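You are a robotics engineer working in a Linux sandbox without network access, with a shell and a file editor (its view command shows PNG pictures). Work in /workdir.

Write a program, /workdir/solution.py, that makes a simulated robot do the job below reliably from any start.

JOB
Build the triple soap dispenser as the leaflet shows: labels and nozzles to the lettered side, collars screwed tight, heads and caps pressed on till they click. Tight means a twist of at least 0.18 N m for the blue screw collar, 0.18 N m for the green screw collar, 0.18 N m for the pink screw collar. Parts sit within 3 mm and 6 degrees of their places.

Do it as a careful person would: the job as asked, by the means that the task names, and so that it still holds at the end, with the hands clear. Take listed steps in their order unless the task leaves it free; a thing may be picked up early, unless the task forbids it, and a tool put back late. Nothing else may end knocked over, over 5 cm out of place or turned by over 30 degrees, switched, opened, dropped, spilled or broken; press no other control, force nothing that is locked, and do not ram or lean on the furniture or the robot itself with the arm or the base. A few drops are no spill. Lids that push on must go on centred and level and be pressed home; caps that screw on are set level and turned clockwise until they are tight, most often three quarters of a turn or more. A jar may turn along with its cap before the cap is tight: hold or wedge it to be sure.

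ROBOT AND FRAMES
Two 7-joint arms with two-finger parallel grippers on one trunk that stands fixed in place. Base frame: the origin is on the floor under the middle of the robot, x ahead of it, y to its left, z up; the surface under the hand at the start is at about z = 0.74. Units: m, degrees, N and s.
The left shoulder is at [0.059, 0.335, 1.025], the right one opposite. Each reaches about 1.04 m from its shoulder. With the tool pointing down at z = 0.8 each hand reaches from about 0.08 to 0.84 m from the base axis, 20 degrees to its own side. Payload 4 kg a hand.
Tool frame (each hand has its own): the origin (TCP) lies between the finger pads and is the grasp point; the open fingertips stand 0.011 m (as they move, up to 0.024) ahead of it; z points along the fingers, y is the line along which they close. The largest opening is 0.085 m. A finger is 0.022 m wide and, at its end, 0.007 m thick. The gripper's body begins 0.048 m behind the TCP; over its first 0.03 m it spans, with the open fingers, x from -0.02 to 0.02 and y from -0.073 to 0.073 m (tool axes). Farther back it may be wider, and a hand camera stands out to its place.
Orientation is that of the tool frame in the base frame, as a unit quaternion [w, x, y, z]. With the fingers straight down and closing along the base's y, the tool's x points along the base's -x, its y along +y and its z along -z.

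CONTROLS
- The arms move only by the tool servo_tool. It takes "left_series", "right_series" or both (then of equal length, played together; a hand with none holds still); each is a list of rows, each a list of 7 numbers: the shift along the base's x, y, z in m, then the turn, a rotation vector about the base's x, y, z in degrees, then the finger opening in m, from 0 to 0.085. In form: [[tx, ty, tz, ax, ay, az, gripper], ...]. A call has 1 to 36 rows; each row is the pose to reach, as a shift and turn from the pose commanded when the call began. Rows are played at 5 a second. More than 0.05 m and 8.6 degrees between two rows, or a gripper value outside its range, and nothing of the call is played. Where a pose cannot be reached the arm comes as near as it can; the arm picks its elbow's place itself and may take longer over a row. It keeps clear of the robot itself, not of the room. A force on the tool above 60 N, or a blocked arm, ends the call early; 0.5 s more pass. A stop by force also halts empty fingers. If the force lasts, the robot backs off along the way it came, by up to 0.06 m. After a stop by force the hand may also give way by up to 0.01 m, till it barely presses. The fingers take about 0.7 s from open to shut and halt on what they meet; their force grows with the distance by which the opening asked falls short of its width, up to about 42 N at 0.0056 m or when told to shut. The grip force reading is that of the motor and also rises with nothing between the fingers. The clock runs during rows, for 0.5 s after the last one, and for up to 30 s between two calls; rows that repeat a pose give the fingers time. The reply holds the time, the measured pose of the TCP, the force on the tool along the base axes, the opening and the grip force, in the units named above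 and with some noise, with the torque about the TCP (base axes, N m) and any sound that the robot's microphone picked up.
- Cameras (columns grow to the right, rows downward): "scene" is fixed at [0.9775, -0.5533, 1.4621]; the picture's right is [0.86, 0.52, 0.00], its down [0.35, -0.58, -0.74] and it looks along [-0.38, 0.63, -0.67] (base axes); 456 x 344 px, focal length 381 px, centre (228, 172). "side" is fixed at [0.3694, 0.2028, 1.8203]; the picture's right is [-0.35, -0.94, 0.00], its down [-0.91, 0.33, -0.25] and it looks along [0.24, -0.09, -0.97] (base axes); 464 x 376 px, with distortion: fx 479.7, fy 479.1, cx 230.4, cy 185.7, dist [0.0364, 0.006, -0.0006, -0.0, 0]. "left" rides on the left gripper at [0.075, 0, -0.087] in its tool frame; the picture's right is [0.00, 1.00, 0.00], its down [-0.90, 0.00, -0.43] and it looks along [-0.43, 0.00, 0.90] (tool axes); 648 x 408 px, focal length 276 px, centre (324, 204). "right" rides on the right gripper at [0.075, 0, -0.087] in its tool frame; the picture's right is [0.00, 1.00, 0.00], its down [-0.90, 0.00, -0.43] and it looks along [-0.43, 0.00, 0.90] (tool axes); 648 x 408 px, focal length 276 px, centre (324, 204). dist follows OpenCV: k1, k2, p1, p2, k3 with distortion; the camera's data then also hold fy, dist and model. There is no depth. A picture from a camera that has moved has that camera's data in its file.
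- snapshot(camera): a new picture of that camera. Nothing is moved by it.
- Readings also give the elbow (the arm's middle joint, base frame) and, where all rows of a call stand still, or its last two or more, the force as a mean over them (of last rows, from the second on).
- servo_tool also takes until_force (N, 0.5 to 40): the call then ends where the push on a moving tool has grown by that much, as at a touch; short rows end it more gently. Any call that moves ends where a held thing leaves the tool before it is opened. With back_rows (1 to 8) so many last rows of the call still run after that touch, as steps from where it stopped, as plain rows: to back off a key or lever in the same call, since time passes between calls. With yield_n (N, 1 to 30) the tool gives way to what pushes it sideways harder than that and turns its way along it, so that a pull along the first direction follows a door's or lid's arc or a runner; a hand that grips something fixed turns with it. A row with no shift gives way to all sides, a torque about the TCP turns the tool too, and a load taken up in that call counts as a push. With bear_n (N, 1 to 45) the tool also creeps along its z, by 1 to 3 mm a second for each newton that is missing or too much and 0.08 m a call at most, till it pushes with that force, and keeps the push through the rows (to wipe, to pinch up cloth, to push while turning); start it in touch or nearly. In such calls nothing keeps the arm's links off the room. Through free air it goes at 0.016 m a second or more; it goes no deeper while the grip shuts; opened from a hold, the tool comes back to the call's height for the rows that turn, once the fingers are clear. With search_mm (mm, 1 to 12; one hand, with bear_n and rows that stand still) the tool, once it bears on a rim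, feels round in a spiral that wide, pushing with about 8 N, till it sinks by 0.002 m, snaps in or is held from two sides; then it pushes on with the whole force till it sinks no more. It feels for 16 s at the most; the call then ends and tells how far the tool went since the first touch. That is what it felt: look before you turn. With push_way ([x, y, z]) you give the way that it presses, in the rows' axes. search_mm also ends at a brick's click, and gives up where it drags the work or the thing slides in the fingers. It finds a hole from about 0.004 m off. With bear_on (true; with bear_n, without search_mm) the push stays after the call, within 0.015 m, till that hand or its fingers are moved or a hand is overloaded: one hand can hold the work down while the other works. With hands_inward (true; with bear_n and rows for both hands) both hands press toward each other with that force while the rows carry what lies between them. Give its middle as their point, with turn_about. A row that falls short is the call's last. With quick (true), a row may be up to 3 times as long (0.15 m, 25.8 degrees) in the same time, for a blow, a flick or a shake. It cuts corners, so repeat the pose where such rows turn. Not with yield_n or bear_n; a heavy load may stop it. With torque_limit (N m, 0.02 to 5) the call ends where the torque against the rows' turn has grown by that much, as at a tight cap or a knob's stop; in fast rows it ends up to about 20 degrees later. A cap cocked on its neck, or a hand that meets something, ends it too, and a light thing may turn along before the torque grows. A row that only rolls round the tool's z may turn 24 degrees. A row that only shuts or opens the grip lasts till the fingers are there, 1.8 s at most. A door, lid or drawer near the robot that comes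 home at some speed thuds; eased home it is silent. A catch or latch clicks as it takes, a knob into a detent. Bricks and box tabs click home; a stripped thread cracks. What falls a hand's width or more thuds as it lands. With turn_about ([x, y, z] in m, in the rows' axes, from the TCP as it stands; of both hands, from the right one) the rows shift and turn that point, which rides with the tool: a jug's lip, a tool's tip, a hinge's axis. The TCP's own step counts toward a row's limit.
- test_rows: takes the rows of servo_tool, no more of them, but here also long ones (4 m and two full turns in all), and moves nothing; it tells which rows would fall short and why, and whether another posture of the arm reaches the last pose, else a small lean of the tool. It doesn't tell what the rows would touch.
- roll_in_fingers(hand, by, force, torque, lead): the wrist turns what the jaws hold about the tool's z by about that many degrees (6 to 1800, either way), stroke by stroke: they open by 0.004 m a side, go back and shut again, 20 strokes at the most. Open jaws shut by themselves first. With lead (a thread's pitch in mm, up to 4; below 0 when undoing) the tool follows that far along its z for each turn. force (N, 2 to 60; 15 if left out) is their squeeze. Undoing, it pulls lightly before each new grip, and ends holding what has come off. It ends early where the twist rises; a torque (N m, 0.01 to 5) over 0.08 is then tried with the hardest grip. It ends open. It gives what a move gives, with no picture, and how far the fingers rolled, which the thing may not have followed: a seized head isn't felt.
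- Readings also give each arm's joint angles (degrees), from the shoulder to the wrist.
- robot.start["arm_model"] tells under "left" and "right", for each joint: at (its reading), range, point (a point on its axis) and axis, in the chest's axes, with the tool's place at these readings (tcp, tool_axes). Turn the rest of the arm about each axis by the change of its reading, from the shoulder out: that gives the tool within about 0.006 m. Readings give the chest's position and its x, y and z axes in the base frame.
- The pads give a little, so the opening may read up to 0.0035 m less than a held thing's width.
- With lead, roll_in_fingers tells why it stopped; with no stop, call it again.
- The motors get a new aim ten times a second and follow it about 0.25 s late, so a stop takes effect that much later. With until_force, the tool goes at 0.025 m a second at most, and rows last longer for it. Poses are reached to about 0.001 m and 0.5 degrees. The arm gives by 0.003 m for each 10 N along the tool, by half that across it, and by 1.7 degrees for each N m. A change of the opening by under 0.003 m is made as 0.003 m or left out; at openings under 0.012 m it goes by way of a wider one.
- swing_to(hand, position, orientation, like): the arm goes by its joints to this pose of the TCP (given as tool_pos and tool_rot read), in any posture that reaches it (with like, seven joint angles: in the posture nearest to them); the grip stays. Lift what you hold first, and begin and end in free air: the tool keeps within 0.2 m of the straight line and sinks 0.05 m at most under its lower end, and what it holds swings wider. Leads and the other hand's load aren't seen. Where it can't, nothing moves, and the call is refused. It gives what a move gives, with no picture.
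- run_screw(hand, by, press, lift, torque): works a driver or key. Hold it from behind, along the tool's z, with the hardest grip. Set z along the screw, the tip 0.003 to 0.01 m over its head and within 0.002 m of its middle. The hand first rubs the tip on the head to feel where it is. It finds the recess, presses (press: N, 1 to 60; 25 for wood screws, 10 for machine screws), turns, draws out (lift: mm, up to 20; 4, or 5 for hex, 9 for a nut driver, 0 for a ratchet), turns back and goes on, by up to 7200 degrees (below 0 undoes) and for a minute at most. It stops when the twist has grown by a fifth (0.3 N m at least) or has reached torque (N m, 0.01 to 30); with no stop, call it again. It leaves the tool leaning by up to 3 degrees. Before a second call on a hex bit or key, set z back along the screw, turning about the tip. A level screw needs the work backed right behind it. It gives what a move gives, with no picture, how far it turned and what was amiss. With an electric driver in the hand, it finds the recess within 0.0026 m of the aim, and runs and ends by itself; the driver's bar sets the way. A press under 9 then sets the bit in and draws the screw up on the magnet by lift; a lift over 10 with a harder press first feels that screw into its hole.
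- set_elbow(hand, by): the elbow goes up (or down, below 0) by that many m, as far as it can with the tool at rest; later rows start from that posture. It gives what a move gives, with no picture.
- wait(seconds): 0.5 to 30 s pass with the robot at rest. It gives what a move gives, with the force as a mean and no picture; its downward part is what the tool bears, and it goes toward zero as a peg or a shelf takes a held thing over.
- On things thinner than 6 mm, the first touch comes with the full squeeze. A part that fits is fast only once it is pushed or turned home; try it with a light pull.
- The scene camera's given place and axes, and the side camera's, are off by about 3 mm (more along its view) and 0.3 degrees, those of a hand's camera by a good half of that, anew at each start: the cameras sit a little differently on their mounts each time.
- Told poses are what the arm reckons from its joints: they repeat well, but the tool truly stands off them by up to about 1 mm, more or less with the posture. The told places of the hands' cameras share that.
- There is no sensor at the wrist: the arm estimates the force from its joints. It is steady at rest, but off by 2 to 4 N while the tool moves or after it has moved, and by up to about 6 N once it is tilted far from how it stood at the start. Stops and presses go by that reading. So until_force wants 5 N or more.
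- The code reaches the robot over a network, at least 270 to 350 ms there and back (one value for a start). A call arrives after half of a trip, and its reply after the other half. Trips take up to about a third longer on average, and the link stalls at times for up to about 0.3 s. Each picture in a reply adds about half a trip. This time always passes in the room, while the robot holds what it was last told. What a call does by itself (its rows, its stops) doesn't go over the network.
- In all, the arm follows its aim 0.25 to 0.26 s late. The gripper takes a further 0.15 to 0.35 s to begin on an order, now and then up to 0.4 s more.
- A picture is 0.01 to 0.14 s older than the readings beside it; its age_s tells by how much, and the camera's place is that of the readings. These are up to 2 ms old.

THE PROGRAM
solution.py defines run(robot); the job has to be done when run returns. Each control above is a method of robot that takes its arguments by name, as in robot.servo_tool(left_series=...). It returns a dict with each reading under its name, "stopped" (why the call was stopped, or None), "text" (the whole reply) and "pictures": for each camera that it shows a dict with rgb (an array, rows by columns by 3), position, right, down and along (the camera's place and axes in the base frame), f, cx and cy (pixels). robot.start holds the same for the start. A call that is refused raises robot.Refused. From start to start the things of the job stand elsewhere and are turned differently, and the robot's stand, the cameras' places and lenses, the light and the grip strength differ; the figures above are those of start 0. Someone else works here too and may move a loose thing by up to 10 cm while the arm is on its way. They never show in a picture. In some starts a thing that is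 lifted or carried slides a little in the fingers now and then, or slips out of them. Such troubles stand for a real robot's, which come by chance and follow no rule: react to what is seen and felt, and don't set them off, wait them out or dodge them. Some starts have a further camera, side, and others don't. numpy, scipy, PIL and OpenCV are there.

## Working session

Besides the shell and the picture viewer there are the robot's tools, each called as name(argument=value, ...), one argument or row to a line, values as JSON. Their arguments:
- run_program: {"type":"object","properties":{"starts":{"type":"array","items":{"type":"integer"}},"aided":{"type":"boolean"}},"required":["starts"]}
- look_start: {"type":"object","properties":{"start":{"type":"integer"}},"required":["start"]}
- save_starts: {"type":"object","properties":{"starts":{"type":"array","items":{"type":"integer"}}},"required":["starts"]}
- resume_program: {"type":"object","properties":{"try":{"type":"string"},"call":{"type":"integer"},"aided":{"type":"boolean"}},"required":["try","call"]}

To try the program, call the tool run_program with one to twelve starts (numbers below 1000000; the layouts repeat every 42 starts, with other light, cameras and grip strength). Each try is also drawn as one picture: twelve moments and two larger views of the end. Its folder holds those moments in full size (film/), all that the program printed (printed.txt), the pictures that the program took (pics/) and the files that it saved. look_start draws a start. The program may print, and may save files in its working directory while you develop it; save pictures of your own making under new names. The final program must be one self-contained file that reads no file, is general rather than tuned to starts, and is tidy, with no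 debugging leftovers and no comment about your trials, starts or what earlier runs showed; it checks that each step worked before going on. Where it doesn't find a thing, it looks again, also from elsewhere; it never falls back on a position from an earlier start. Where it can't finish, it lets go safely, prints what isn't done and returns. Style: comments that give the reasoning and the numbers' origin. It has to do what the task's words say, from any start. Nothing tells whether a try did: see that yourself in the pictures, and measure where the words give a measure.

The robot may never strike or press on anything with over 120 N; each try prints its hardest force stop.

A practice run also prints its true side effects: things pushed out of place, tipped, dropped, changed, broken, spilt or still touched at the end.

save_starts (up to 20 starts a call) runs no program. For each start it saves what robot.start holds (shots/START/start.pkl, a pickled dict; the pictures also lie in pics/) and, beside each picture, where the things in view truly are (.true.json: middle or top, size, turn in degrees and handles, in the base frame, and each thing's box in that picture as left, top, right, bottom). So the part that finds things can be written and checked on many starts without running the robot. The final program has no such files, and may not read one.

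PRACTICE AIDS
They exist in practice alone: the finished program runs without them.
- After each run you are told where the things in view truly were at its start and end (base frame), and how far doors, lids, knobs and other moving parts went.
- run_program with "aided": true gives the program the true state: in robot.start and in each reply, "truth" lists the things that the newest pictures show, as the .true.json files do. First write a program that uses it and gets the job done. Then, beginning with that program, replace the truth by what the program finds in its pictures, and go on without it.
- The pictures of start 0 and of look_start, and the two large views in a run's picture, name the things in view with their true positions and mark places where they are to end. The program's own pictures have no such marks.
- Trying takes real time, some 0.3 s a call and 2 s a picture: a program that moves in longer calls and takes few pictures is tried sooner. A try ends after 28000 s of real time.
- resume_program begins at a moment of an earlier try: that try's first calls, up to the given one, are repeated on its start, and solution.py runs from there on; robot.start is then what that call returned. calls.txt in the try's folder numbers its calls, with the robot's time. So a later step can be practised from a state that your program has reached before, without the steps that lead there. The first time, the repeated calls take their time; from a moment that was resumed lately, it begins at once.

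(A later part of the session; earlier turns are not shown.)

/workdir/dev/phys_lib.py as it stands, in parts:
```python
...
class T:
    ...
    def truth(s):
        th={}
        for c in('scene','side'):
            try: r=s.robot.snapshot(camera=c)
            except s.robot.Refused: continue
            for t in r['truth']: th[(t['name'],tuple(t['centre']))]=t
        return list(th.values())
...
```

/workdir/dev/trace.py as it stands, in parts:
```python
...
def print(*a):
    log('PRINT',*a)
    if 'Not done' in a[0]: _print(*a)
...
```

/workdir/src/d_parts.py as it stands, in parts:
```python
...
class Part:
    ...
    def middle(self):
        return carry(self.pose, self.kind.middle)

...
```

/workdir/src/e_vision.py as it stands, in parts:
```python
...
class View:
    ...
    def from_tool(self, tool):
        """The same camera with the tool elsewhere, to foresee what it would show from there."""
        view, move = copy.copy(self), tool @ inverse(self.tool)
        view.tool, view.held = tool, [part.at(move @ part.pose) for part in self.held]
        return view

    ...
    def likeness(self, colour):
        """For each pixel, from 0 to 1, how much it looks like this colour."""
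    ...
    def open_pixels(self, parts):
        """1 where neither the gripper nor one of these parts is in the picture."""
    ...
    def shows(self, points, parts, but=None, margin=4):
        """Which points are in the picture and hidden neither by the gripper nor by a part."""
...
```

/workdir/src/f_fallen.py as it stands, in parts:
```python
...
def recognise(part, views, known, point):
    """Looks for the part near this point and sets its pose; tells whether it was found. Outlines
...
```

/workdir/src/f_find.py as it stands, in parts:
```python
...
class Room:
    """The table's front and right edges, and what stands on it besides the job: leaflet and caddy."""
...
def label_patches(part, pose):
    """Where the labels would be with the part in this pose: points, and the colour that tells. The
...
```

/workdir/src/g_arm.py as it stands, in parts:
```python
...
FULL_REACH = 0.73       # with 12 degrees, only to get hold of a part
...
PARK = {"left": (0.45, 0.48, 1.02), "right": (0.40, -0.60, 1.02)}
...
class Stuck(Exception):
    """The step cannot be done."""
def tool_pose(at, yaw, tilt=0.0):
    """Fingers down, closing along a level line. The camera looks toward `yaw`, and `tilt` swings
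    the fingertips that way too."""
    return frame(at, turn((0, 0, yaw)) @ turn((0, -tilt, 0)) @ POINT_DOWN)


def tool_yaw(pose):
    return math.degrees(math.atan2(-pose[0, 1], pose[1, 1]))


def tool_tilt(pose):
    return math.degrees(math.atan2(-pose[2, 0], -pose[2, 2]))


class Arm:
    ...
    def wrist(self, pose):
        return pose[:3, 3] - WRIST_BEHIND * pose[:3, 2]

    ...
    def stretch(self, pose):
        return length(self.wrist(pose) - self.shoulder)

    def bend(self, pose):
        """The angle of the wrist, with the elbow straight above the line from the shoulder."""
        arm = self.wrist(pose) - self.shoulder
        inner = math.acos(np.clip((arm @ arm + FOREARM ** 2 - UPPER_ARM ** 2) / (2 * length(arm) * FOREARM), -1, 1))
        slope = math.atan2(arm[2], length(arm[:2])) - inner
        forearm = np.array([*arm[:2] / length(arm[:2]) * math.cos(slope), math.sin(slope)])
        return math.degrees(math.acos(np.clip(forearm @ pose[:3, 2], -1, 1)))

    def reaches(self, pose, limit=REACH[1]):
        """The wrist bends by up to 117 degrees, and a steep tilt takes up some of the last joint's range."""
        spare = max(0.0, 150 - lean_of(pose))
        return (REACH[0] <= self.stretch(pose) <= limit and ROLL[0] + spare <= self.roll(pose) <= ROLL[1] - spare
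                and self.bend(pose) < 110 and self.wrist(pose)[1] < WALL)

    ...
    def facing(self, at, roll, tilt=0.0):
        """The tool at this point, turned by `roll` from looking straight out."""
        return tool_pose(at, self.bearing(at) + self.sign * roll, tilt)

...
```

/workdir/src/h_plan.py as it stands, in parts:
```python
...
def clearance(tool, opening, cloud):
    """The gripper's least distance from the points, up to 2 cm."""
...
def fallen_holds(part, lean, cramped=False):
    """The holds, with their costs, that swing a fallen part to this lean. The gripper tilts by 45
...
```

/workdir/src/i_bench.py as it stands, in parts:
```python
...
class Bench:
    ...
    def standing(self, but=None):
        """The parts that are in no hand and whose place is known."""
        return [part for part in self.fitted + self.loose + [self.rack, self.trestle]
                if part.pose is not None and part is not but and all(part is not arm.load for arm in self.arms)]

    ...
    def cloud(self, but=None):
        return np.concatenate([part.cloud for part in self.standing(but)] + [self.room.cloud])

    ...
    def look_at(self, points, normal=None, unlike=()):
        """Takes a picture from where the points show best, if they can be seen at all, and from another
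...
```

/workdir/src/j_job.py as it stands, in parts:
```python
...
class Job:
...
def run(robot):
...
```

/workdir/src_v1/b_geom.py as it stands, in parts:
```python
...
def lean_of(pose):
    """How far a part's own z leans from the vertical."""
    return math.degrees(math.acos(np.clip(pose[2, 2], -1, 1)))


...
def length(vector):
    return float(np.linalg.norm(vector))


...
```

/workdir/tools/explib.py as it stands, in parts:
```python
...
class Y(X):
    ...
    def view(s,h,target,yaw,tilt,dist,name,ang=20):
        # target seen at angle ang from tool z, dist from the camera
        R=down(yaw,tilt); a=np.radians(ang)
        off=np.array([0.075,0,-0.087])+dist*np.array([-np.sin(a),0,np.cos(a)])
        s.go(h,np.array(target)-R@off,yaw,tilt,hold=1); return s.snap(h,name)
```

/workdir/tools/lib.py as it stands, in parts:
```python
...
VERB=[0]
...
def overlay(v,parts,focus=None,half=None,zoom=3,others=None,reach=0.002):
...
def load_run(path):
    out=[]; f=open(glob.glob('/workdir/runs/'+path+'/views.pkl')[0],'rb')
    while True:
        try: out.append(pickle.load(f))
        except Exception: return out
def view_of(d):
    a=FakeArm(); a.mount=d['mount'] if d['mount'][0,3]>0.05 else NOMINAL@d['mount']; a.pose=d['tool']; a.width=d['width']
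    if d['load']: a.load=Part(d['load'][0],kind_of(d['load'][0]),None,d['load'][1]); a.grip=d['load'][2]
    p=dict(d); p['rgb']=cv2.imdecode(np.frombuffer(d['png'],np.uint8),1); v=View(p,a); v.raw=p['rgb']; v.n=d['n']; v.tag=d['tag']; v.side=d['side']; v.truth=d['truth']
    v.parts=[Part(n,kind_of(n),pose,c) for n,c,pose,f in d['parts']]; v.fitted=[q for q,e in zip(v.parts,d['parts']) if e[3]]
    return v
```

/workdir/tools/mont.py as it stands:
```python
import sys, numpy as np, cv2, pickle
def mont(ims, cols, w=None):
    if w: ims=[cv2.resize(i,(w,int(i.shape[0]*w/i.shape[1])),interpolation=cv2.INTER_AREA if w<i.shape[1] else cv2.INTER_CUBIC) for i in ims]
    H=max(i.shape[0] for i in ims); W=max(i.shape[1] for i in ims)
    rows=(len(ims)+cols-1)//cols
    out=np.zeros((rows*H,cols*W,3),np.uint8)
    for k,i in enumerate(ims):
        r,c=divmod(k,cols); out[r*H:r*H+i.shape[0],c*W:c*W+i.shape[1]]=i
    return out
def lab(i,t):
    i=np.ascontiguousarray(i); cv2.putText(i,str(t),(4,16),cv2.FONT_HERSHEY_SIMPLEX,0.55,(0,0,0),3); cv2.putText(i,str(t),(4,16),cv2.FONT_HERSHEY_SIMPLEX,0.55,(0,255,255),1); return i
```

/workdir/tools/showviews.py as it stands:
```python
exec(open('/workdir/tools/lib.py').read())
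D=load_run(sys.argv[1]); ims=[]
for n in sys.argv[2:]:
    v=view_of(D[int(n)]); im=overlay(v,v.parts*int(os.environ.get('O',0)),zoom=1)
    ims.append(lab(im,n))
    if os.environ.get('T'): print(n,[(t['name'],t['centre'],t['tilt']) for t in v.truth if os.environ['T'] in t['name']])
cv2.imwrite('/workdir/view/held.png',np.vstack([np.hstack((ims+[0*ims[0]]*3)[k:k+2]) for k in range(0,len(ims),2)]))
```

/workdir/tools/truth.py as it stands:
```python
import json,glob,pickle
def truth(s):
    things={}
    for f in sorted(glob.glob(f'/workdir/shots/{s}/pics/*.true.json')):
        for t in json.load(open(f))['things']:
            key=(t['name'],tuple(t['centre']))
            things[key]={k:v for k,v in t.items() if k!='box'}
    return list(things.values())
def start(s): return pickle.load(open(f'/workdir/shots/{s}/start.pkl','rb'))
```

View /workdir/view/held.png

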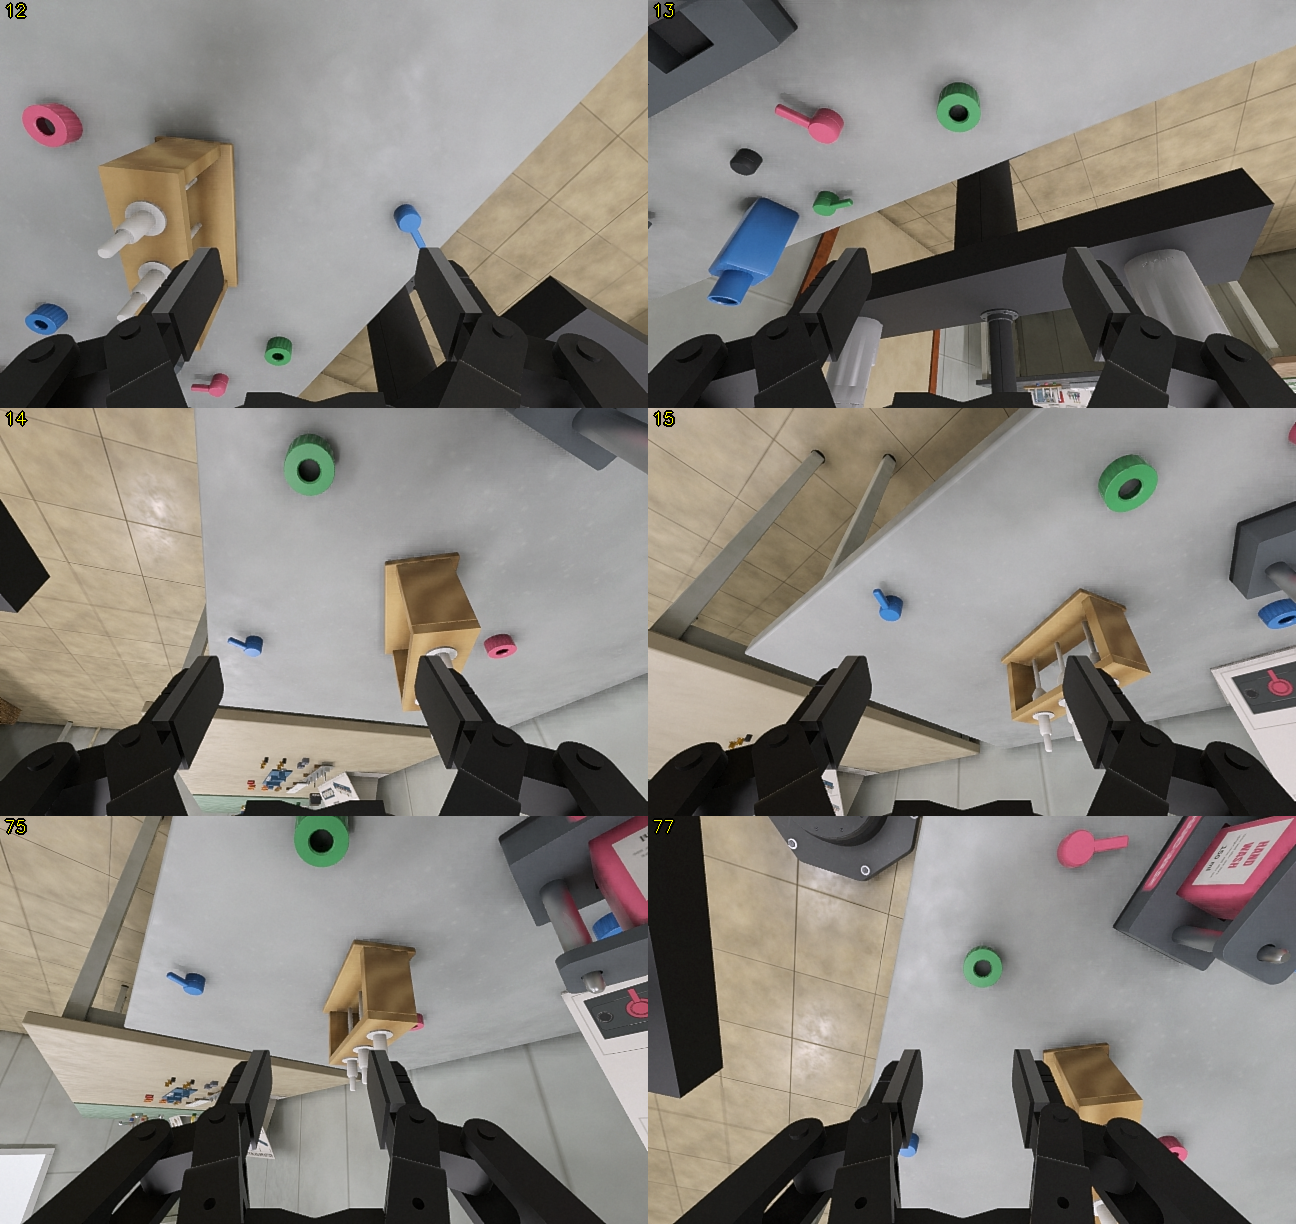

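```bash
cd /workdir && cat > /tmp/s3.py <<'E'
exec(open('/workdir/tools/lib.py').read())
D=load_run('027_start120'); V=[view_of(d) for d in D[:12]]; known=[p for p in view_of(D[12]).parts]
print([[(t['centre']) for t in v.truth if 'lock' in t['name']] for v in V])
ims=[]
for v in V:
    c=np.array([0.511,0.017,0.749]); ims.append(lab(overlay(v,[],c,40,2.5),v.n))
    fr=v.open_pixels(known); v2=copy.copy(v); v2.rgb=np.dstack([v.likeness('black'),fr,fr*0])*1.5; ims.append(overlay(v2,[],c,40,2.5))
cv2.imwrite('/workdir/view/held.png',mont(ims,8))
E
python3 /tmp/s3.py
```

```text
[[[0.511, 0.017, 0.749], [0.738, 0.156, 0.749]], [[0.511, 0.017, 0.749], [0.738, 0.156, 0.749]], [[0.511, 0.017, 0.749], [0.738, 0.156, 0.749]], [[0.511, 0.017, 0.749], [0.738, 0.156, 0.749]], [[0.511, 0.017, 0.749], [0.738, 0.156, 0.749]], [[0.511, 0.017, 0.749], [0.738, 0.156, 0.749]], [[0.511, 0.017, 0.749], [0.738, 0.156, 0.749]], [[0.511, 0.017, 0.749], [0.738, 0.156, 0.749]], [[0.511, 0.017, 0.749], [0.738, 0.156, 0.749]], [[0.511, 0.017, 0.749], [0.738, 0.156, 0.749]], [[0.511, 0.017, 0.749], [0.738, 0.156, 0.749]], [[0.511, 0.017, 0.749], [0.738, 0.156, 0.749]]]
```

View /workdir/view/held.png

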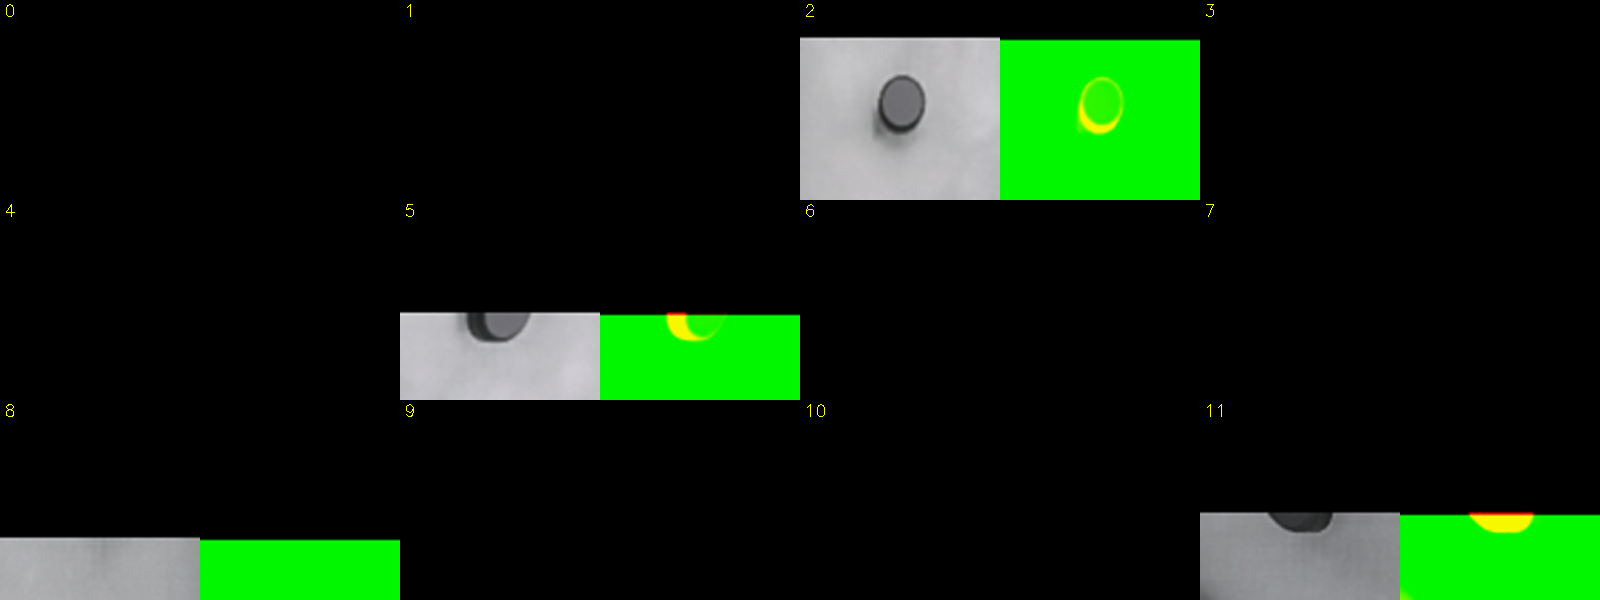

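```bash
cd /workdir && cat > /tmp/s4.py <<'E'
exec(open('/workdir/tools/lib.py').read())
D=load_run('027_start120'); V=[view_of(d) for d in D[:12]]
xs=np.arange(0.26,0.9,0.04); ys=np.arange(-0.56,0.57,0.04)
P=np.array([(x,y,0.75) for x in xs for y in ys])
def cov(v): return v.shows(P,[],margin=15)*(np.linalg.norm(P-v.pose[:3,3],axis=1)<0.62)
C=sum(cov(v).astype(int) for v in V)
def show(C):
    for x,row in zip(xs,C.reshape(len(xs),-1)): print(f'{x:.2f}',''.join(str(min(c,9)) for c in row))
show(C)
A=np.array([(t['centre']) for s in range(42) for t in truth(s) if any(k in t['name'] for k in('lock','collar','head','bottle'))]); print(A.min(0),A.max(0))
sh={1:np.array([0.059,0.335,1.025]),-1:np.array([0.059,-0.335,1.025])}
def pose(sign,x,y,roll,tilt):
    at=(x,sign*y,1.02); return tool_pose(at,math.degrees(math.atan2(at[1]-sh[sign][1],at[0]-sh[sign][0]))+sign*roll,tilt)
res=[]
for x in (0.42,0.52,0.62):
  for y in (0.0,0.07,0.14,0.28,0.42):
    for roll in range(40,300,20):
      for tilt in (0,12):
        ps=[pose(s,x,y,roll,tilt) for s in(1,-1)]
        w=ps[0][:3,3]-0.3095*ps[0][:3,2]
        if not 0.36<length(w-sh[1])<0.69: continue
        c=C+sum(cov(V[0].from_tool(p)).astype(int) for p in ps)
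        m=(np.abs(P[:,1])<0.5)&(P[:,0]<0.84)
        res.append(((np.maximum(4-c,0)[m]**2).sum(),(x,y,roll,tilt),c))
res.sort(key=lambda r:r[0])
for r in res[:8]: print(r[:2])
show(res[0][2])
E
python3 /tmp/s4.py
```

```text
0.26 33333344444444644444444333333
0.30 33433334444445454444443333433
0.34 34443333444444444444433334443
0.38 34444443344444244444334444443
0.42 45444443344444244444334444453
0.46 44545543334443234443334554543
0.50 33465554333311011333345556433
0.54 34444332222111011122223344443
0.58 44444432222222012222223444444
0.62 44444432222223232222223444444
0.66 34444442223333233332224444443
0.70 34433333223333233332233333443
0.74 33333343323333233332334333333
0.78 33333443343333233334334433333
0.82 22224443343333233334334442222
0.86 22234443343333233334334443222
[ 0.239 -0.575  0.749] [0.876 0.532 0.796]
(np.int64(73), (0.42, 0.07, 80, 0))
(np.int64(77), (0.42, 0.14, 60, 0))
(np.int64(81), (0.52, 0.07, 40, 0))
(np.int64(82), (0.42, 0.0, 80, 12))
(np.int64(83), (0.42, 0.0, 60, 12))
(np.int64(83), (0.52, 0.0, 60, 0))
(np.int64(84), (0.52, 0.07, 60, 0))
(np.int64(85), (0.42, 0.0, 80, 0))
0.26 33444455555554645555555444433
0.30 34544445555556465555554444543
0.34 35554444555555655555544445553
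0.38 35555554455556465555445555553
0.42 45444444455566466555444444453
0.46 44545554446665456654445554543
0.50 33465665455533233555456656433
0.54 34555443444333233344434455543
0.58 44455543444444234444434555444
0.62 44455543344445454444434555444
0.66 34445553345545454554335554443
0.70 34433444345444444454344433443
0.74 33333354435444444454445333333
0.78 33333444455444444455444433333
0.82 22224443454444444455434442222
0.86 22234443343344444334334443222
```

```bash
cd /workdir && grep -n -A28 'TAKE green bottle' runs/027_start119/log.txt | cut -c1-210 | head -50; tail -22 runs/027_start119/log.txt | cut -c1-200; grep -A12 '148 TAKE' runs/027_start119/log.txt | cut -c1-220;  grep 'posture' runs/027_start119/log.txt | head -5
```

```text
160:   353 TAKE green bottle right cost 0.9 tilt 0 0 lean 0 0 roll 130 287
161-   357 travel 29 [1.02  0.988 0.954] 
162-   366 # 40 right take 
163-   366 refit green bottle [0.1 0.3 3.8] 0.74 75
164-   366 refit pink bottle [ 1.5  0.2 -0.1] 0.83 67
165-   373 # 41 right take 
166-   373 refit green bottle [0.2 0.  0.9] 0.79 78
167-   379 travel 24 [0.872 0.992 0.963] 
168-   388 # 42 right put true-held [-0.4  0.2 -0.4] tilt 1 yaw -3
169-   388 in hand 26.9 0.1 [-0.1  0.  -0.1 -0.1 -0.2 -0.8] 0.8 65
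170-   388 build [ 0.7 -0.4  0.1] 0.78 124 [0.12 0.13 0.09]
171-   388 travel 3 [1.004 1.004 1.004] 
172-   394 # 43 right look_at true-held [-0.8 -0.1 -0.1] tilt 1 yaw -2
173-   394 in hand 26.9 0.2 [-0.   0.1 -0.2 -0.  -0.4 -2.6] 0.82 65
174-   394 build [-0.2 -0.1  0. ] 0.8 252 [0.08 0.09 0.07]
175-   394 travel 5 [1.003 0.992 0.964] 
176-   401 # 44 right put true-held [-1.   0.1 -0.3] tilt 0 yaw 0
177-   401 in hand 26.9 0.1 [-0.2 -0.1 -0.1 -0.1 -0.1 -2. ] 0.83 65
178-   401 build [-0.   0.1  0. ] 0.78 387 [0.06 0.07 0.05]
179-   406 aim [0.1 0.6] [ 0.2 -0.   0.1]
180-   409 TOUCH 0 0.2 [0.2 0.2] [-0.6 -2.1  0. ]
181-   413 # 45 right check_fitted 
182-   413 build [0.3 0.3 0. ] 0.71 199 [0.08 0.09 0.07]
183-   413 refit green bottle [-0.8 -0.2 -1.4] 0.9 62
184-   413 FITTED green bottle [-0.8 -0.2] -1.4 False
185-   413 travel 33 [0.927 0.922 0.918] 
186-   422   reply servo_tool [] ['right hand out of reach, approached as far as the arm can: row 9 (row 9: the arm would meet the other arm; short by 0.008 m and 4.0 degrees)']
187-   423   reply servo_tool [] ['right hand out of reach, approached as far as the arm can: row 1 (row 1: the arm would meet the other arm; short by 0.009 m and 6.0 degrees)']
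188-   424   reply servo_tool [] ['right hand out of reach, approached as far as the arm can: row 1 (row 1: the arm would meet the other arm; short by 0.009 m and 6.0 degrees)']
   499 PRINT Setback: the arm fell short
   504   reply servo_tool [] ['right hand out of reach, approached as far as the arm can: row 1 (row 1: the arm would meet the other arm; short by 0.008 m and 0.0 degrees)']
   505   reply servo_tool [] ['right hand out of reach, approached as far as the arm can: row 1 (row 1: the arm would meet the other arm; short by 0.008 m and 0.0 degrees)']
   506   reply servo_tool [] ['right hand out of reach, approached as far as the arm can: row 1 (row 1: the arm would meet the other arm; short by 0.008 m and 0.0 degrees)']
   506 PRINT Setback: the arm fell short
   510   reply servo_tool [] ['right hand out of reach, approached as far as the arm can: row 1 (row 1: the arm would meet the other arm; short by 0.008 m and 0.0 degrees)']
   511   reply servo_tool [] ['right hand out of reach, approached as far as the arm can: row 1 (row 1: the arm would meet the other arm; short by 0.008 m and 0.0 degrees)']
   512   reply servo_tool [] ['right hand out of reach, approached as far as the arm can: row 1 (row 1: the arm would meet the other arm; short by 0.008 m and 0.0 degrees)']
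   512 PRINT Setback: the arm fell short
   517   reply servo_tool [] ['right hand out of reach, approached as far as the arm can: row 1 (row 1: the arm would meet the other arm; short by 0.008 m and 0.0 degrees)']
   518   reply servo_tool [] ['right hand out of reach, approached as far as the arm can: row 1 (row 1: the arm would meet the other arm; short by 0.008 m and 0.0 degrees)']
   519   reply servo_tool [] ['right hand out of reach, approached as far as the arm can: row 1 (row 1: the arm would meet the other arm; short by 0.008 m and 0.0 degrees)']
   519 PRINT Setback: the arm fell short
   524   reply servo_tool [] ['right hand out of reach, approached as far as the arm can: row 1 (row 1: the arm would meet the other arm; short by 0.008 m and 0.0 degrees)']
   525   reply servo_tool [] ['right hand out of reach, approached as far as the arm can: row 1 (row 1: the arm would meet the other arm; short by 0.008 m and 0.0 degrees)']
   526   reply servo_tool [] ['right hand out of reach, approached as far as the arm can: row 1 (row 1: the arm would meet the other arm; short by 0.008 m and 0.0 degrees)']
   526 PRINT Setback: the arm fell short
   526 PRINT Stopped, because it went wrong too often. Not done: pink bottle, yoke, left cap, right cap, blue bottle's insert, green bottle's insert, pink bottle's insert, blue collar, green collar, p
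   527   reply servo_tool [] ['right hand out of reach, approached as far as the arm can: row 1 (row 1: the arm would meet the other arm; short by 0.008 m and 0.0 degrees)']
   528   reply servo_tool [] ['right hand out of reach, approached as far as the arm can: row 1 (row 1: the arm would meet the other arm; short by 0.008 m and 0.0 degrees)']
   529   reply servo_tool [] ['right hand out of reach, approached as far as the arm can: row 1 (row 1: the arm would meet the other arm; short by 0.008 m and 0.0 degrees)']
   529 END cpu 33
   148 TAKE blue bottle left cost 5.3 tilt 44 -45 lean 89 0 roll 292 269
   148 travel 38 [0.919 0.915 0.915] 
   156   reply servo_tool [] ['left hand out of reach, approached as far as the arm can: row 18 (row 18: joint 6 at its end (1 is at the shoulder); short by 0.003 m and 6.0 degrees)']
   157   reply servo_tool [] ['left hand out of reach, approached as far as the arm can: row 1 (row 1: joint 6 at its end (1 is at the shoulder); short by 0.002 m and 5.0 degrees)']
   158   reply servo_tool [] ['left hand out of reach, approached as far as the arm can: row 1 (row 1: joint 6 at its end (1 is at the shoulder); short by 0.001 m and 4.0 degrees)']
   160   reply servo_tool [] ['left hand out of reach, approached as far as the arm can: row 1 (row 1: joint 6 at its end (1 is at the shoulder); short by 0.001 m and 3.0 degrees)']
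   161 PRINT Setback: the arm fell short
   166 TAKE blue bottle left cost 5.3 tilt -44 45 lean 89 0 roll 112 89
   166 travel 16 [0.928 0.915 0.915] 
   172 # 19 left take true-lying [-0.2  0.2 -1. ] tilt 90 / 89
   172 refit blue bottle [-0.6  0.3 -0. ] 0.67 105
   179 # 20 left take true-lying [ 0.4 -0.  -1. ] tilt 90 / 89
   179 refit blue bottle [0.3 0.1 0.1] 0.49 103
   182   posture left [-42.4, 63.5, -48.8, 109.5, -3.1, 5.8, 80.1] [0.3309, 0.5879, 1.217]
   183   posture left [-42.4, 63.5, -48.8, 109.5, -3.1, 5.8, 80.1] [0.3309, 0.5879, 1.217]
   185   posture left [-43.0, 59.6, -50.0, 109.6, -4.1, 8.6, 78.3] [0.318, 0.581, 1.2419]
```

```bash
cd /workdir && cat tools/planall.py | head -50; sed -n 186,196p runs/027_start119/log.txt | cut -c1-120; tail -25 runs/027_start123/log.txt | cut -c1-200; ls runs/027_start119 | head -20; sed -n 330,345p runs/027_start119/calls.txt | cut -c1-200
```

```text
import sys; sys.path.insert(0,'/workdir/tools')
from lib import *
import lib
class Rob:
    Refused=KeyError
    def __init__(s,st): s.start=st
class Rm:
    cloud=np.zeros((0,3))
    def __init__(s,front): s.front=front
    def holds(s,xy,m=0): return (xy[...,0]>s.front+m)&(xy[...,0]<s.front+.44-m)&(abs(xy[...,1])<.6)
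def job_for(s):
    job=Job(Rob(start(s))); b=job.bench; P=parts_from_truth(truth(s))
    b.stand.pose=P['stand'].pose; b.stand.front_known=True; b.rack.pose=P['rack'].pose; b.trestle.pose=P['trestle'].pose; n={}
    for p in b.loose:
        k=p.name
        if k in('cap','insert'): n[k]=n.get(k,-1)+1; k+=str(n[k])
        p.pose=P[k].pose; p.front_known=True
    b.room=Rm(min(p.cloud[:,0].min() for p in b.standing())-.02)
    return job
def desc(plan):
    p=plan.part; return f"{p.name} {plan.arm.side[0]} c{plan.cost:.0f} t{tool_tilt(p.pose@plan.hold):.0f}>{tool_tilt(plan.end@plan.hold):.0f} l{lean_of(p.pose):.0f}>{lean_of(plan.end):.0f}"
if __name__=='__main__':
  for s in map(int,sys.argv[1:]):
    job=job_for(s); b=job.bench; out=[]; t=time.time()
    try:
      for step in STEPS:
        for _ in range(4):
            plan,direct=job.choose(step); p=plan.part
            if not direct or plan.cost>6: out.append(('' if direct else 'ASIDE ')+desc(plan))
            p.pose=plan.end; p.racked=False
            if direct: b.loose.remove(p); b.fitted.append(p); break
        else: out.append('LOOP')
        if p.kind is COLLAR: job.stroke_for(p); p.pose=shifted(p.pose,z=-.0053)
    except Stuck as e: out.append('STUCK '+str(e))
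    if out: print(s,f'{time.time()-t:.0f}s','; '.join(out))
   422   reply servo_tool [] ['right hand out of reach, approached as far as the arm can: row 9 (row 9: the arm would me
   423   reply servo_tool [] ['right hand out of reach, approached as far as the arm can: row 1 (row 1: the arm would me
   424   reply servo_tool [] ['right hand out of reach, approached as far as the arm can: row 1 (row 1: the arm would me
   424 PRINT Setback: the arm fell short
   428   reply servo_tool [] ['right hand out of reach, approached as far as the arm can: row 1 (row 1: the arm would me
   430   reply servo_tool [] ['right hand out of reach, approached as far as the arm can: row 1 (row 1: the arm would me
   430   reply servo_tool [] ['right hand out of reach, approached as far as the arm can: row 1 (row 1: the arm would me
   430 PRINT Setback: the arm fell short
   435   reply servo_tool [] ['right hand out of reach, approached as far as the arm can: row 1 (row 1: the arm would me
   436   reply servo_tool [] ['right hand out of reach, approached as far as the arm can: row 1 (row 1: the arm would me
   437   reply servo_tool [] ['right hand out of reach, approached as far as the arm can: row 1 (row 1: the arm would me
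   166 refit green bottle [-0.2 -0.5 -0.3] 0.75 88
   166 green bottle [(0.59, 8.0), (0.0, 0.0), (-0.35, 6.2), (-0.35, 7.4)]
   166 TAKE green bottle left cost 1.7 tilt -10 -10 lean 0 0 roll 303 165
   166 travel 36 [0.908 0.932 0.953] 
   177 # 22 left take 
   177 refit green bottle [0.2 0.2 0.2] 0.91 62
   182 # 23 left take 
   182 refit green bottle [ 0.5 -0.1 -1.4] 0.83 64
   188 travel 5 [0.874 0.914 0.944] 
   195   reply servo_tool [] ['heard: thud']
   199 TESTDROP green bottle
   199 PRINT Setback: the held thing left the tool (test)
   202 travel 10 [0.943 0.931 0.919] 
   207 # 24 left look_at 
   207 sighting green bottle 0.61 [0.725 0.322 0.75 ]
   207 travel 2 [0.92 0.92 0.92] 
   210 # 25 left look_at 
   210 travel 14 [0.919 0.918 0.916] 
   216 # 26 left look_at 
   216 travel 22 [0.916 0.918 0.918] 
   224 # 27 left look_at 
   224 green bottle [(0.66, 0.59, 172, 0.28, 90), (0.65, 0.58, 172, 0.28, 90), (0.38, 0.37, 173, 0.24, 94), (0.35, 0.37, 174, 0.24, 93)]
   224 FOUND green bottle [0.729 0.364 0.764] 90
   224 PRINT Stopped, because no grip reaches the green bottle. Not done: green bottle, pink bottle, yoke, left cap, right cap, blue bottle's insert, green bottle's insert, pink bottle's insert, blue 
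   237 END cpu 26
calls.txt
film
film.png
log.txt
pics
printed.txt
solution.py
views.pkl
```

```bash
cd /workdir && cat > tools/rebench.py <<'E'
exec(open('/workdir/tools/lib.py').read())
class Rob:
    Refused=KeyError
    def __init__(s,st): s.start=st
def rebench(run,n):
    """Job with the bench as it was believed at view n of this run."""
    D=load_run(run); job=Job(Rob(start(int(run.split('start')[-1])%42))); b=job.bench
    b.room=Room([view_of(d) for d in D if d['tag']=='survey'])
    pool=b.loose+[b.stand,b.rack,b.trestle]
    for name,colour,pose,fitted in D[n]['parts']:
        p=next(p for p in pool if p.name==name and p.pose is None); p.pose=pose; p.front_known=True
        if fitted and p is not b.stand: b.loose.remove(p); b.fitted.append(p); p.racked=False
    for a in b.arms:
        a.view=view_of([d for d in D[:n+1] if d['side']==a.side][-1]); a.mount=a.view.arm.mount; a.view.arm=a
        t=a.view.tool if a.side==D[n]['side'] else a.facing(PARK[a.side],160); x,y,z,w=Rotation.from_matrix(t[:3,:3]).as_quat()
        a.readings[a.side+'_tool_pos']=t[:3,3]; a.readings[a.side+'_tool_rot']=[w,x,y,z]
    return job,b,D
def desc(plan):
    if not plan: return None
    p=plan.part; return f"{p.name} {plan.arm.side[0]} c{plan.cost:.0f} t{tool_tilt(p.pose@plan.hold):.0f}>{tool_tilt(plan.end@plan.hold):.0f} l{lean_of(p.pose):.0f}>{lean_of(plan.end):.0f}"
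E
cat > /tmp/s5.py <<'E'
exec(open('/workdir/tools/rebench.py').read())
job,b,D=rebench('027_start119',45)
p=[q for q in b.loose if q.name=='pink bottle'][0]
def tr(arm,tool): print(arm.side,np.round(tool[:3,3],3),round(tool_yaw(tool)),round(tool_tilt(tool)),'wrist',np.round(arm.wrist(tool),3)); raise Stuck()
b.travel=tr
try: b.look_at(np.concatenate([x for x,_ in label_patches(p,p.pose)]),-p.pose[:3,1])
except Stuck: pass
job,b,D=rebench('027_start123',27)
p=[q for q in b.loose if q.name=='green bottle'][0]
V=[view_of(d) for d in D[25:28]]; VERB[0]=1
recognise(p,V,b.standing(),np.array([0.729,0.364,0.764])); VERB[0]=0
print(np.round(p.pose,3), b.room.front)
print([(q.name,np.round(q.middle[:2],3)) for q in b.standing() if length(q.middle-p.middle)<.2])
for lean in (0,90):
  for cr in (False,True):
    H=fallen_holds(p,lean,cr); print(lean,cr,len(H))
    for c,h in H[:12]:
        t=p.pose@h; a=b.arms[0]; print('   ',round(c,1),round(tool_yaw(t)),round(tool_tilt(t)),'roll',round(a.roll(t)),'str',round(a.stretch(t),3),'bend',round(a.bend(t)),'wy',round(a.wrist(t)[1],2),a.reaches(t,FULL_REACH),round(clearance(t,0.04,b.cloud(p)),4),round(clearance(t,0.04,b.room.cloud),4))
pickle.dump(p.pose,open('/tmp/p123.pkl','wb'))
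E
python3 /tmp/s5.py; python3 tools/showviews.py 027_start123 24 25 26 27
```

```text
right [0.272 0.29  0.907] -19 25 wrist [0.148 0.332 1.187]
     green bottle [(0.66, 0.59, 172, 0.29, 90), (0.66, 0.58, 172, 0.29, 90), (0.35, 0.37, 174, 0.25, 93), (0.35, 0.37, 174, 0.25, 93)]
[[ 0.011 -0.954  0.299  0.714]
 [-0.009  0.299  0.954  0.316]
 [-1.    -0.014 -0.005  0.764]
 [ 0.     0.     0.     1.   ]] 0.33499999999999996
[('green bottle', array([0.729, 0.364])), ('cap', array([0.689, 0.18 ]))]
0 False 13
    0.0 -107 45 roll 231 str 0.808 bend 115 wy 0.63 False 0.0 0.0
    0.0 -107 53 roll 229 str 0.831 bend 118 wy 0.66 False 0.0 0.0
    2.6 -107 45 roll 234 str 0.856 bend 122 wy 0.61 False 0.0 0.0
    2.6 73 -45 roll 48 str 0.763 bend 107 wy 0.65 False 0.0 0.0
    2.6 73 -38 roll 50 str 0.737 bend 103 wy 0.62 False 0.0 0.0
    2.6 73 -30 roll 52 str 0.709 bend 84 wy 0.59 False 0.0 0.0
    0.0 73 -45 roll 51 str 0.808 bend 115 wy 0.63 False 0.0 0.0
    0.0 73 -38 roll 53 str 0.789 bend 112 wy 0.6 False 0.0 0.0
    0.0 73 -30 roll 55 str 0.768 bend 108 wy 0.57 False 0.0 0.0
    2.6 73 -45 roll 54 str 0.856 bend 122 wy 0.61 False 0.0 0.0
    2.6 73 -38 roll 56 str 0.843 bend 120 wy 0.58 False 0.0 0.0
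    2.6 73 -30 roll 58 str 0.829 bend 118 wy 0.55 False 0.0 0.0
0 True 57
    0.0 -107 45 roll 231 str 0.808 bend 115 wy 0.63 False 0.0 0.0
    0.3 -107 45 roll 231 str 0.81 bend 114 wy 0.63 False 0.0 0.0
    3.3 -107 45 roll 231 str 0.808 bend 115 wy 0.63 False 0.0 0.0
    2.0 -107 45 roll 231 str 0.813 bend 115 wy 0.64 False 0.0 0.0
    2.3 -107 45 roll 231 str 0.815 bend 115 wy 0.64 False 0.0 0.0
    0.0 -107 53 roll 229 str 0.831 bend 118 wy 0.66 False 0.0 0.0
    2.8 -107 53 roll 230 str 0.828 bend 118 wy 0.66 False 0.0 0.0
    2.0 -107 53 roll 229 str 0.833 bend 118 wy 0.66 False 0.0 0.0
    2.6 -107 45 roll 234 str 0.856 bend 122 wy 0.61 False 0.0 0.0
    2.9 -107 45 roll 233 str 0.861 bend 123 wy 0.62 False 0.0 0.0
    5.9 -107 45 roll 234 str 0.857 bend 123 wy 0.61 False 0.0 0.0
    4.6 -107 45 roll 233 str 0.861 bend 123 wy 0.62 False 0.0 0.0
90 False 67
    1.6 -107 -30 roll 259 str 0.642 bend 57 wy 0.27 True 0.0 0.0
    0.4 -107 -22 roll 256 str 0.651 bend 59 wy 0.3 True 0.0 0.0
    0.3 -107 -15 roll 252 str 0.662 bend 61 wy 0.34 True 0.0 0.0
    0.1 -107 -7 roll 249 str 0.675 bend 66 wy 0.37 True 0.0 0.0
    0.0 -107 0 roll 246 str 0.691 bend 72 wy 0.41 True 0.0 0.0
    0.0 -107 8 roll 243 str 0.708 bend 81 wy 0.45 True 0.0 0.0
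    0.0 -107 15 roll 240 str 0.727 bend 93 wy 0.49 True 0.0 0.0
    0.0 -107 23 roll 237 str 0.747 bend 105 wy 0.53 False 0.0 0.0
    0.0 -107 30 roll 235 str 0.768 bend 108 wy 0.57 False 0.0 0.0
    0.0 -107 38 roll 233 str 0.789 bend 112 wy 0.6 False 0.0 0.0
    0.0 -107 45 roll 231 str 0.808 bend 115 wy 0.63 False 0.0 0.0
    0.0 -107 53 roll 229 str 0.831 bend 118 wy 0.66 False 0.0 0.0
90 True 225
    1.6 -107 -30 roll 259 str 0.642 bend 57 wy 0.27 True 0.0 0.0
    3.1 -107 -30 roll 259 str 0.642 bend 58 wy 0.27 True 0.0 0.0
    0.4 -107 -22 roll 256 str 0.651 bend 59 wy 0.3 True 0.0 0.0
    2.7 -107 -22 roll 255 str 0.652 bend 58 wy 0.31 True 0.0 0.0
    0.3 -107 -15 roll 252 str 0.662 bend 61 wy 0.34 True 0.0 0.0
    2.7 -107 -15 roll 252 str 0.665 bend 62 wy 0.34 True 0.0 0.0
    0.1 -107 -7 roll 249 str 0.675 bend 66 wy 0.37 True 0.0 0.0
    0.3 -107 -7 roll 249 str 0.676 bend 66 wy 0.38 True 0.0 0.0
    2.7 -107 -7 roll 248 str 0.679 bend 66 wy 0.39 True 0.0 0.0
    0.0 -107 0 roll 246 str 0.691 bend 72 wy 0.41 True 0.0 0.0
    0.3 -107 0 roll 246 str 0.693 bend 73 wy 0.42 True 0.0 0.0
    2.7 -107 0 roll 245 str 0.696 bend 73 wy 0.43 True 0.0 0.0
```

View /workdir/view/held.png

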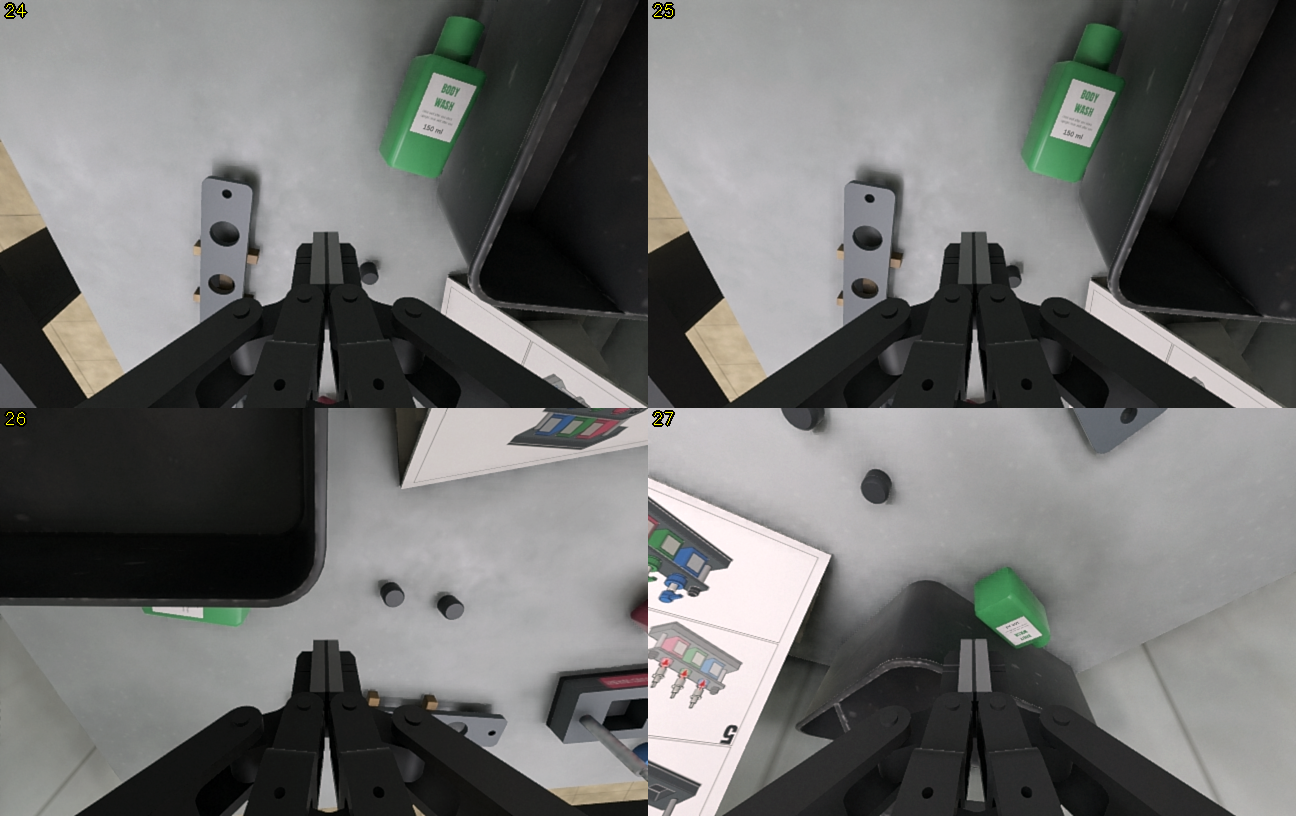

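```bash
cd /workdir && grep -A42 '1515 TAKE' runs/027_start117/log.txt | cut -c1-200; python3 tools/odd.py '027_start1*' | grep -E 'head|==' | cut -c1-200; cat tools/showheld.py
```

```text
  1515 TAKE blue head right cost 1.6 tilt 0 0 lean 0 0 roll 251 298
  1515 travel 18 [0.957 0.945 0.944] 
  1521 # 135 right take 
  1521 refit blue head [-0.2  1.   0.2] 1.0 87
  1530 # 136 right take 
  1530 refit blue head [ 0.  -0.2  0.1] 0.93 71
  1536 travel 14 [0.788 0.831 0.966] 
  1542 # 137 right put true-held [-0.1 -1.4  0.7] tilt 2 yaw 5
  1542 in hand 23.7 0.1 [-0.6 -0.1 -0.1  0.  -0.1  3.5] 0.71 39
  1542 build [-0.6 -0.3  0.2] 0.69 433 [0.06 0.06 0.04]
  1542 refit blue collar [-0.2 -0.1 -0. ] 0.94 47
  1548 # 138 right put true-held [0.9 0.2 0.2] tilt 1 yaw 1
  1548 in hand 23.7 0.1 [-0.6 -0.1 -0.1  0.  -0.1  3.5] 0.71 39
  1548 build [ 0.2 -0.  -0.1] 0.71 773 [0.04 0.04 0.03]
  1548 refit blue collar [-0.2 -0.1 -0. ] 0.95 91
  1552 aim [ 0.6 -0. ] [-0.   0.4 -0.1]
  1554 TOUCH 0 0.5 [0.7 0.4] [ 0.  -0.2  2.3]
  1556 bear 14 [ 0.  -0.1] [-3.1  0.2 15.1] 1.0 False
  1559   reply servo_tool ['bear_n', 'push_way'] ['heard: snap']
  1559 bear 20 [-0.8  0.1] [-2.8  1.6 20.8] 1.9 True
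  1561 bear 6 [-0.7  0.4] [0.  0.7 7.7] 1.8 True
  1566 # 139 right check_fitted 
  1566 build [0.2 0.  0. ] 0.68 374 [0.05 0.06 0.04]
  1566 refit blue head [ 0.1 -0.2  6.4] 0.87 70
  1566 FITTED blue head [ 0.1 -0.2] 6.4 True
  1566 TAKE green head right cost 1.5 tilt 10 10 lean 0 0 roll 94 63
  1566 travel 32 [0.963 0.954 0.955] 
  1576 # 140 right take 
  1576 refit green head [ 0.2  0.4 -1. ] 0.99 84
  1586 # 141 right take 
  1586 refit green head [ 0.2  0.3 -0.1] 0.93 70
  1591 travel 5 [0.789 0.829 0.859] 
  1600   reply wait ['seconds'] ['heard: thud, thud']
  1602 TESTDROP green head
  1602 PRINT Setback: the held thing left the tool (test)
  1608 travel 6 [0.967 0.963 0.958] 
  1611 # 142 right look_at 
  1611 sighting green head 0.07 [0.425 0.042 0.75 ]
  1611 travel 3 [0.957 0.957 0.957] 
  1616 # 143 right look_at 
  1616 sighting green head 0.07 [0.425 0.01  0.75 ]
  1616 travel 6 [0.957 0.957 0.956] 
  1620 # 144 right look_at 
== 027_start114
 1824 blue head left c1.4 t0 0 | TD F:hea98
 1885 blue head right c18.2 t-8 0 lean 98 90 | L#166[-0.3,0.0,-1.7]t90 L#167[-1.3,0.4,-1.7]t90 DROP@1929 F:hea0
 1961 blue head right c1.3 t0 0 | b6x yaw3.0 [the blue head has turned]
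 2031 blue head right c0.6 t0 0 | b6x yaw-5.1 [the blue head has turned]
 2090 blue head left c0.6 t0 0 | b6x TOP0 b4
 2173 green head right c1.8 t0 0 | b6
 2242 pink head right c2.0 t-10 -10 | b6
== 027_start115
 1563 blue head right c3.0 t-10 -10 | b4
 1617 green head left c1.8 t-10 -10 | TD F:hea90
 1688 green head right c17.8 t45 -25 lean 90 20 | F:hea0
 1769 green head left c1.5 t0 0 | b6x TOP0 b5
== 027_start116
== 027_start117
 1515 blue head right c1.6 t0 0 | #137[-0.1,-1.4,0.7]t2y5 yaw6.4
 1566 green head right c1.5 t10 10 | TD [Stopped, because the green head is nowhere to be seen. Not done: green]
== 027_start118
 1617 blue head left c1.9 t10 10 | TD F:hea0
 1680 blue head left c3.5 t0 0 | b6x TOP-10 b8
 1803 green head right c2.2 t-10 -10 | b4
 1868 pink head right c2.2 t10 10 | b6x yaw7.5 [the pink head has turned]
 1936 pink head right c1.0 t-10 -10 | b6x TOP-10 b4
== 027_start119
== 027_start120
== 027_start121
 1786 blue head right c1.8 t10 10 | b4
 1836 green head right c3.0 t-20 -20 | TD F:hea175
 1903 green head right c24.4 t-41 53 lean 175 90 | F:hea78
 1981 green head right c11.4 t26 -33 lean 78 20 | L#177[-1.4,0.5,-3.1]t90 L#178[-1.9,-0.1,-3.1]t90 F:hea0
 2059 green head right c1.2 t0 0 | b6x TOP0 b4
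 2157 pink head right c1.6 t0 0 | b6
== 027_start122
 1554 blue head left c1.7 t0 0 | [the blue head is not where it was] F:hea0
 1608 blue head left c1.7 t-10 -10 | TD F:hea90
 1691 blue head left c14.2 t45 -25 lean 90 20 | F:hea0
 1767 blue head left c1.6 t0 0 | b6x TOP0 b5
 1860 green head right c1.6 t0 0 | b6x yaw3.4 [the green head has turned]
 1941 green head left c0.7 t0 0 | b6
 2005 pink head right c1.1 t0 0 | b6x yaw-5.4 [the pink head has turned]
 2076 pink head right c0.7 t0 0 | b6x yaw3.9 [the pink head has turned]
 2136 pink head left c0.6 t0 0 | b6x TOP0 b5
== 027_start123
exec(open('/workdir/tools/lib.py').read())
ims=[]
for a in sys.argv[2:]:
    run,n=a.split(':'); D=load_run(run); v=view_of(D[int(n)])
    foc=carry(v.held[0].pose,v.held[0].kind.middle) if v.held else None
    half=int(sys.argv[1])
    ims.append(overlay(v,v.held+v.fitted,foc,half,600/2/half,others=v.parts,reach=0.003))
cv2.imwrite('/workdir/view/held.png',np.vstack([np.hstack((ims+[0*ims[0]]*3)[k:k+3]) for k in range(0,len(ims),3)]))
```

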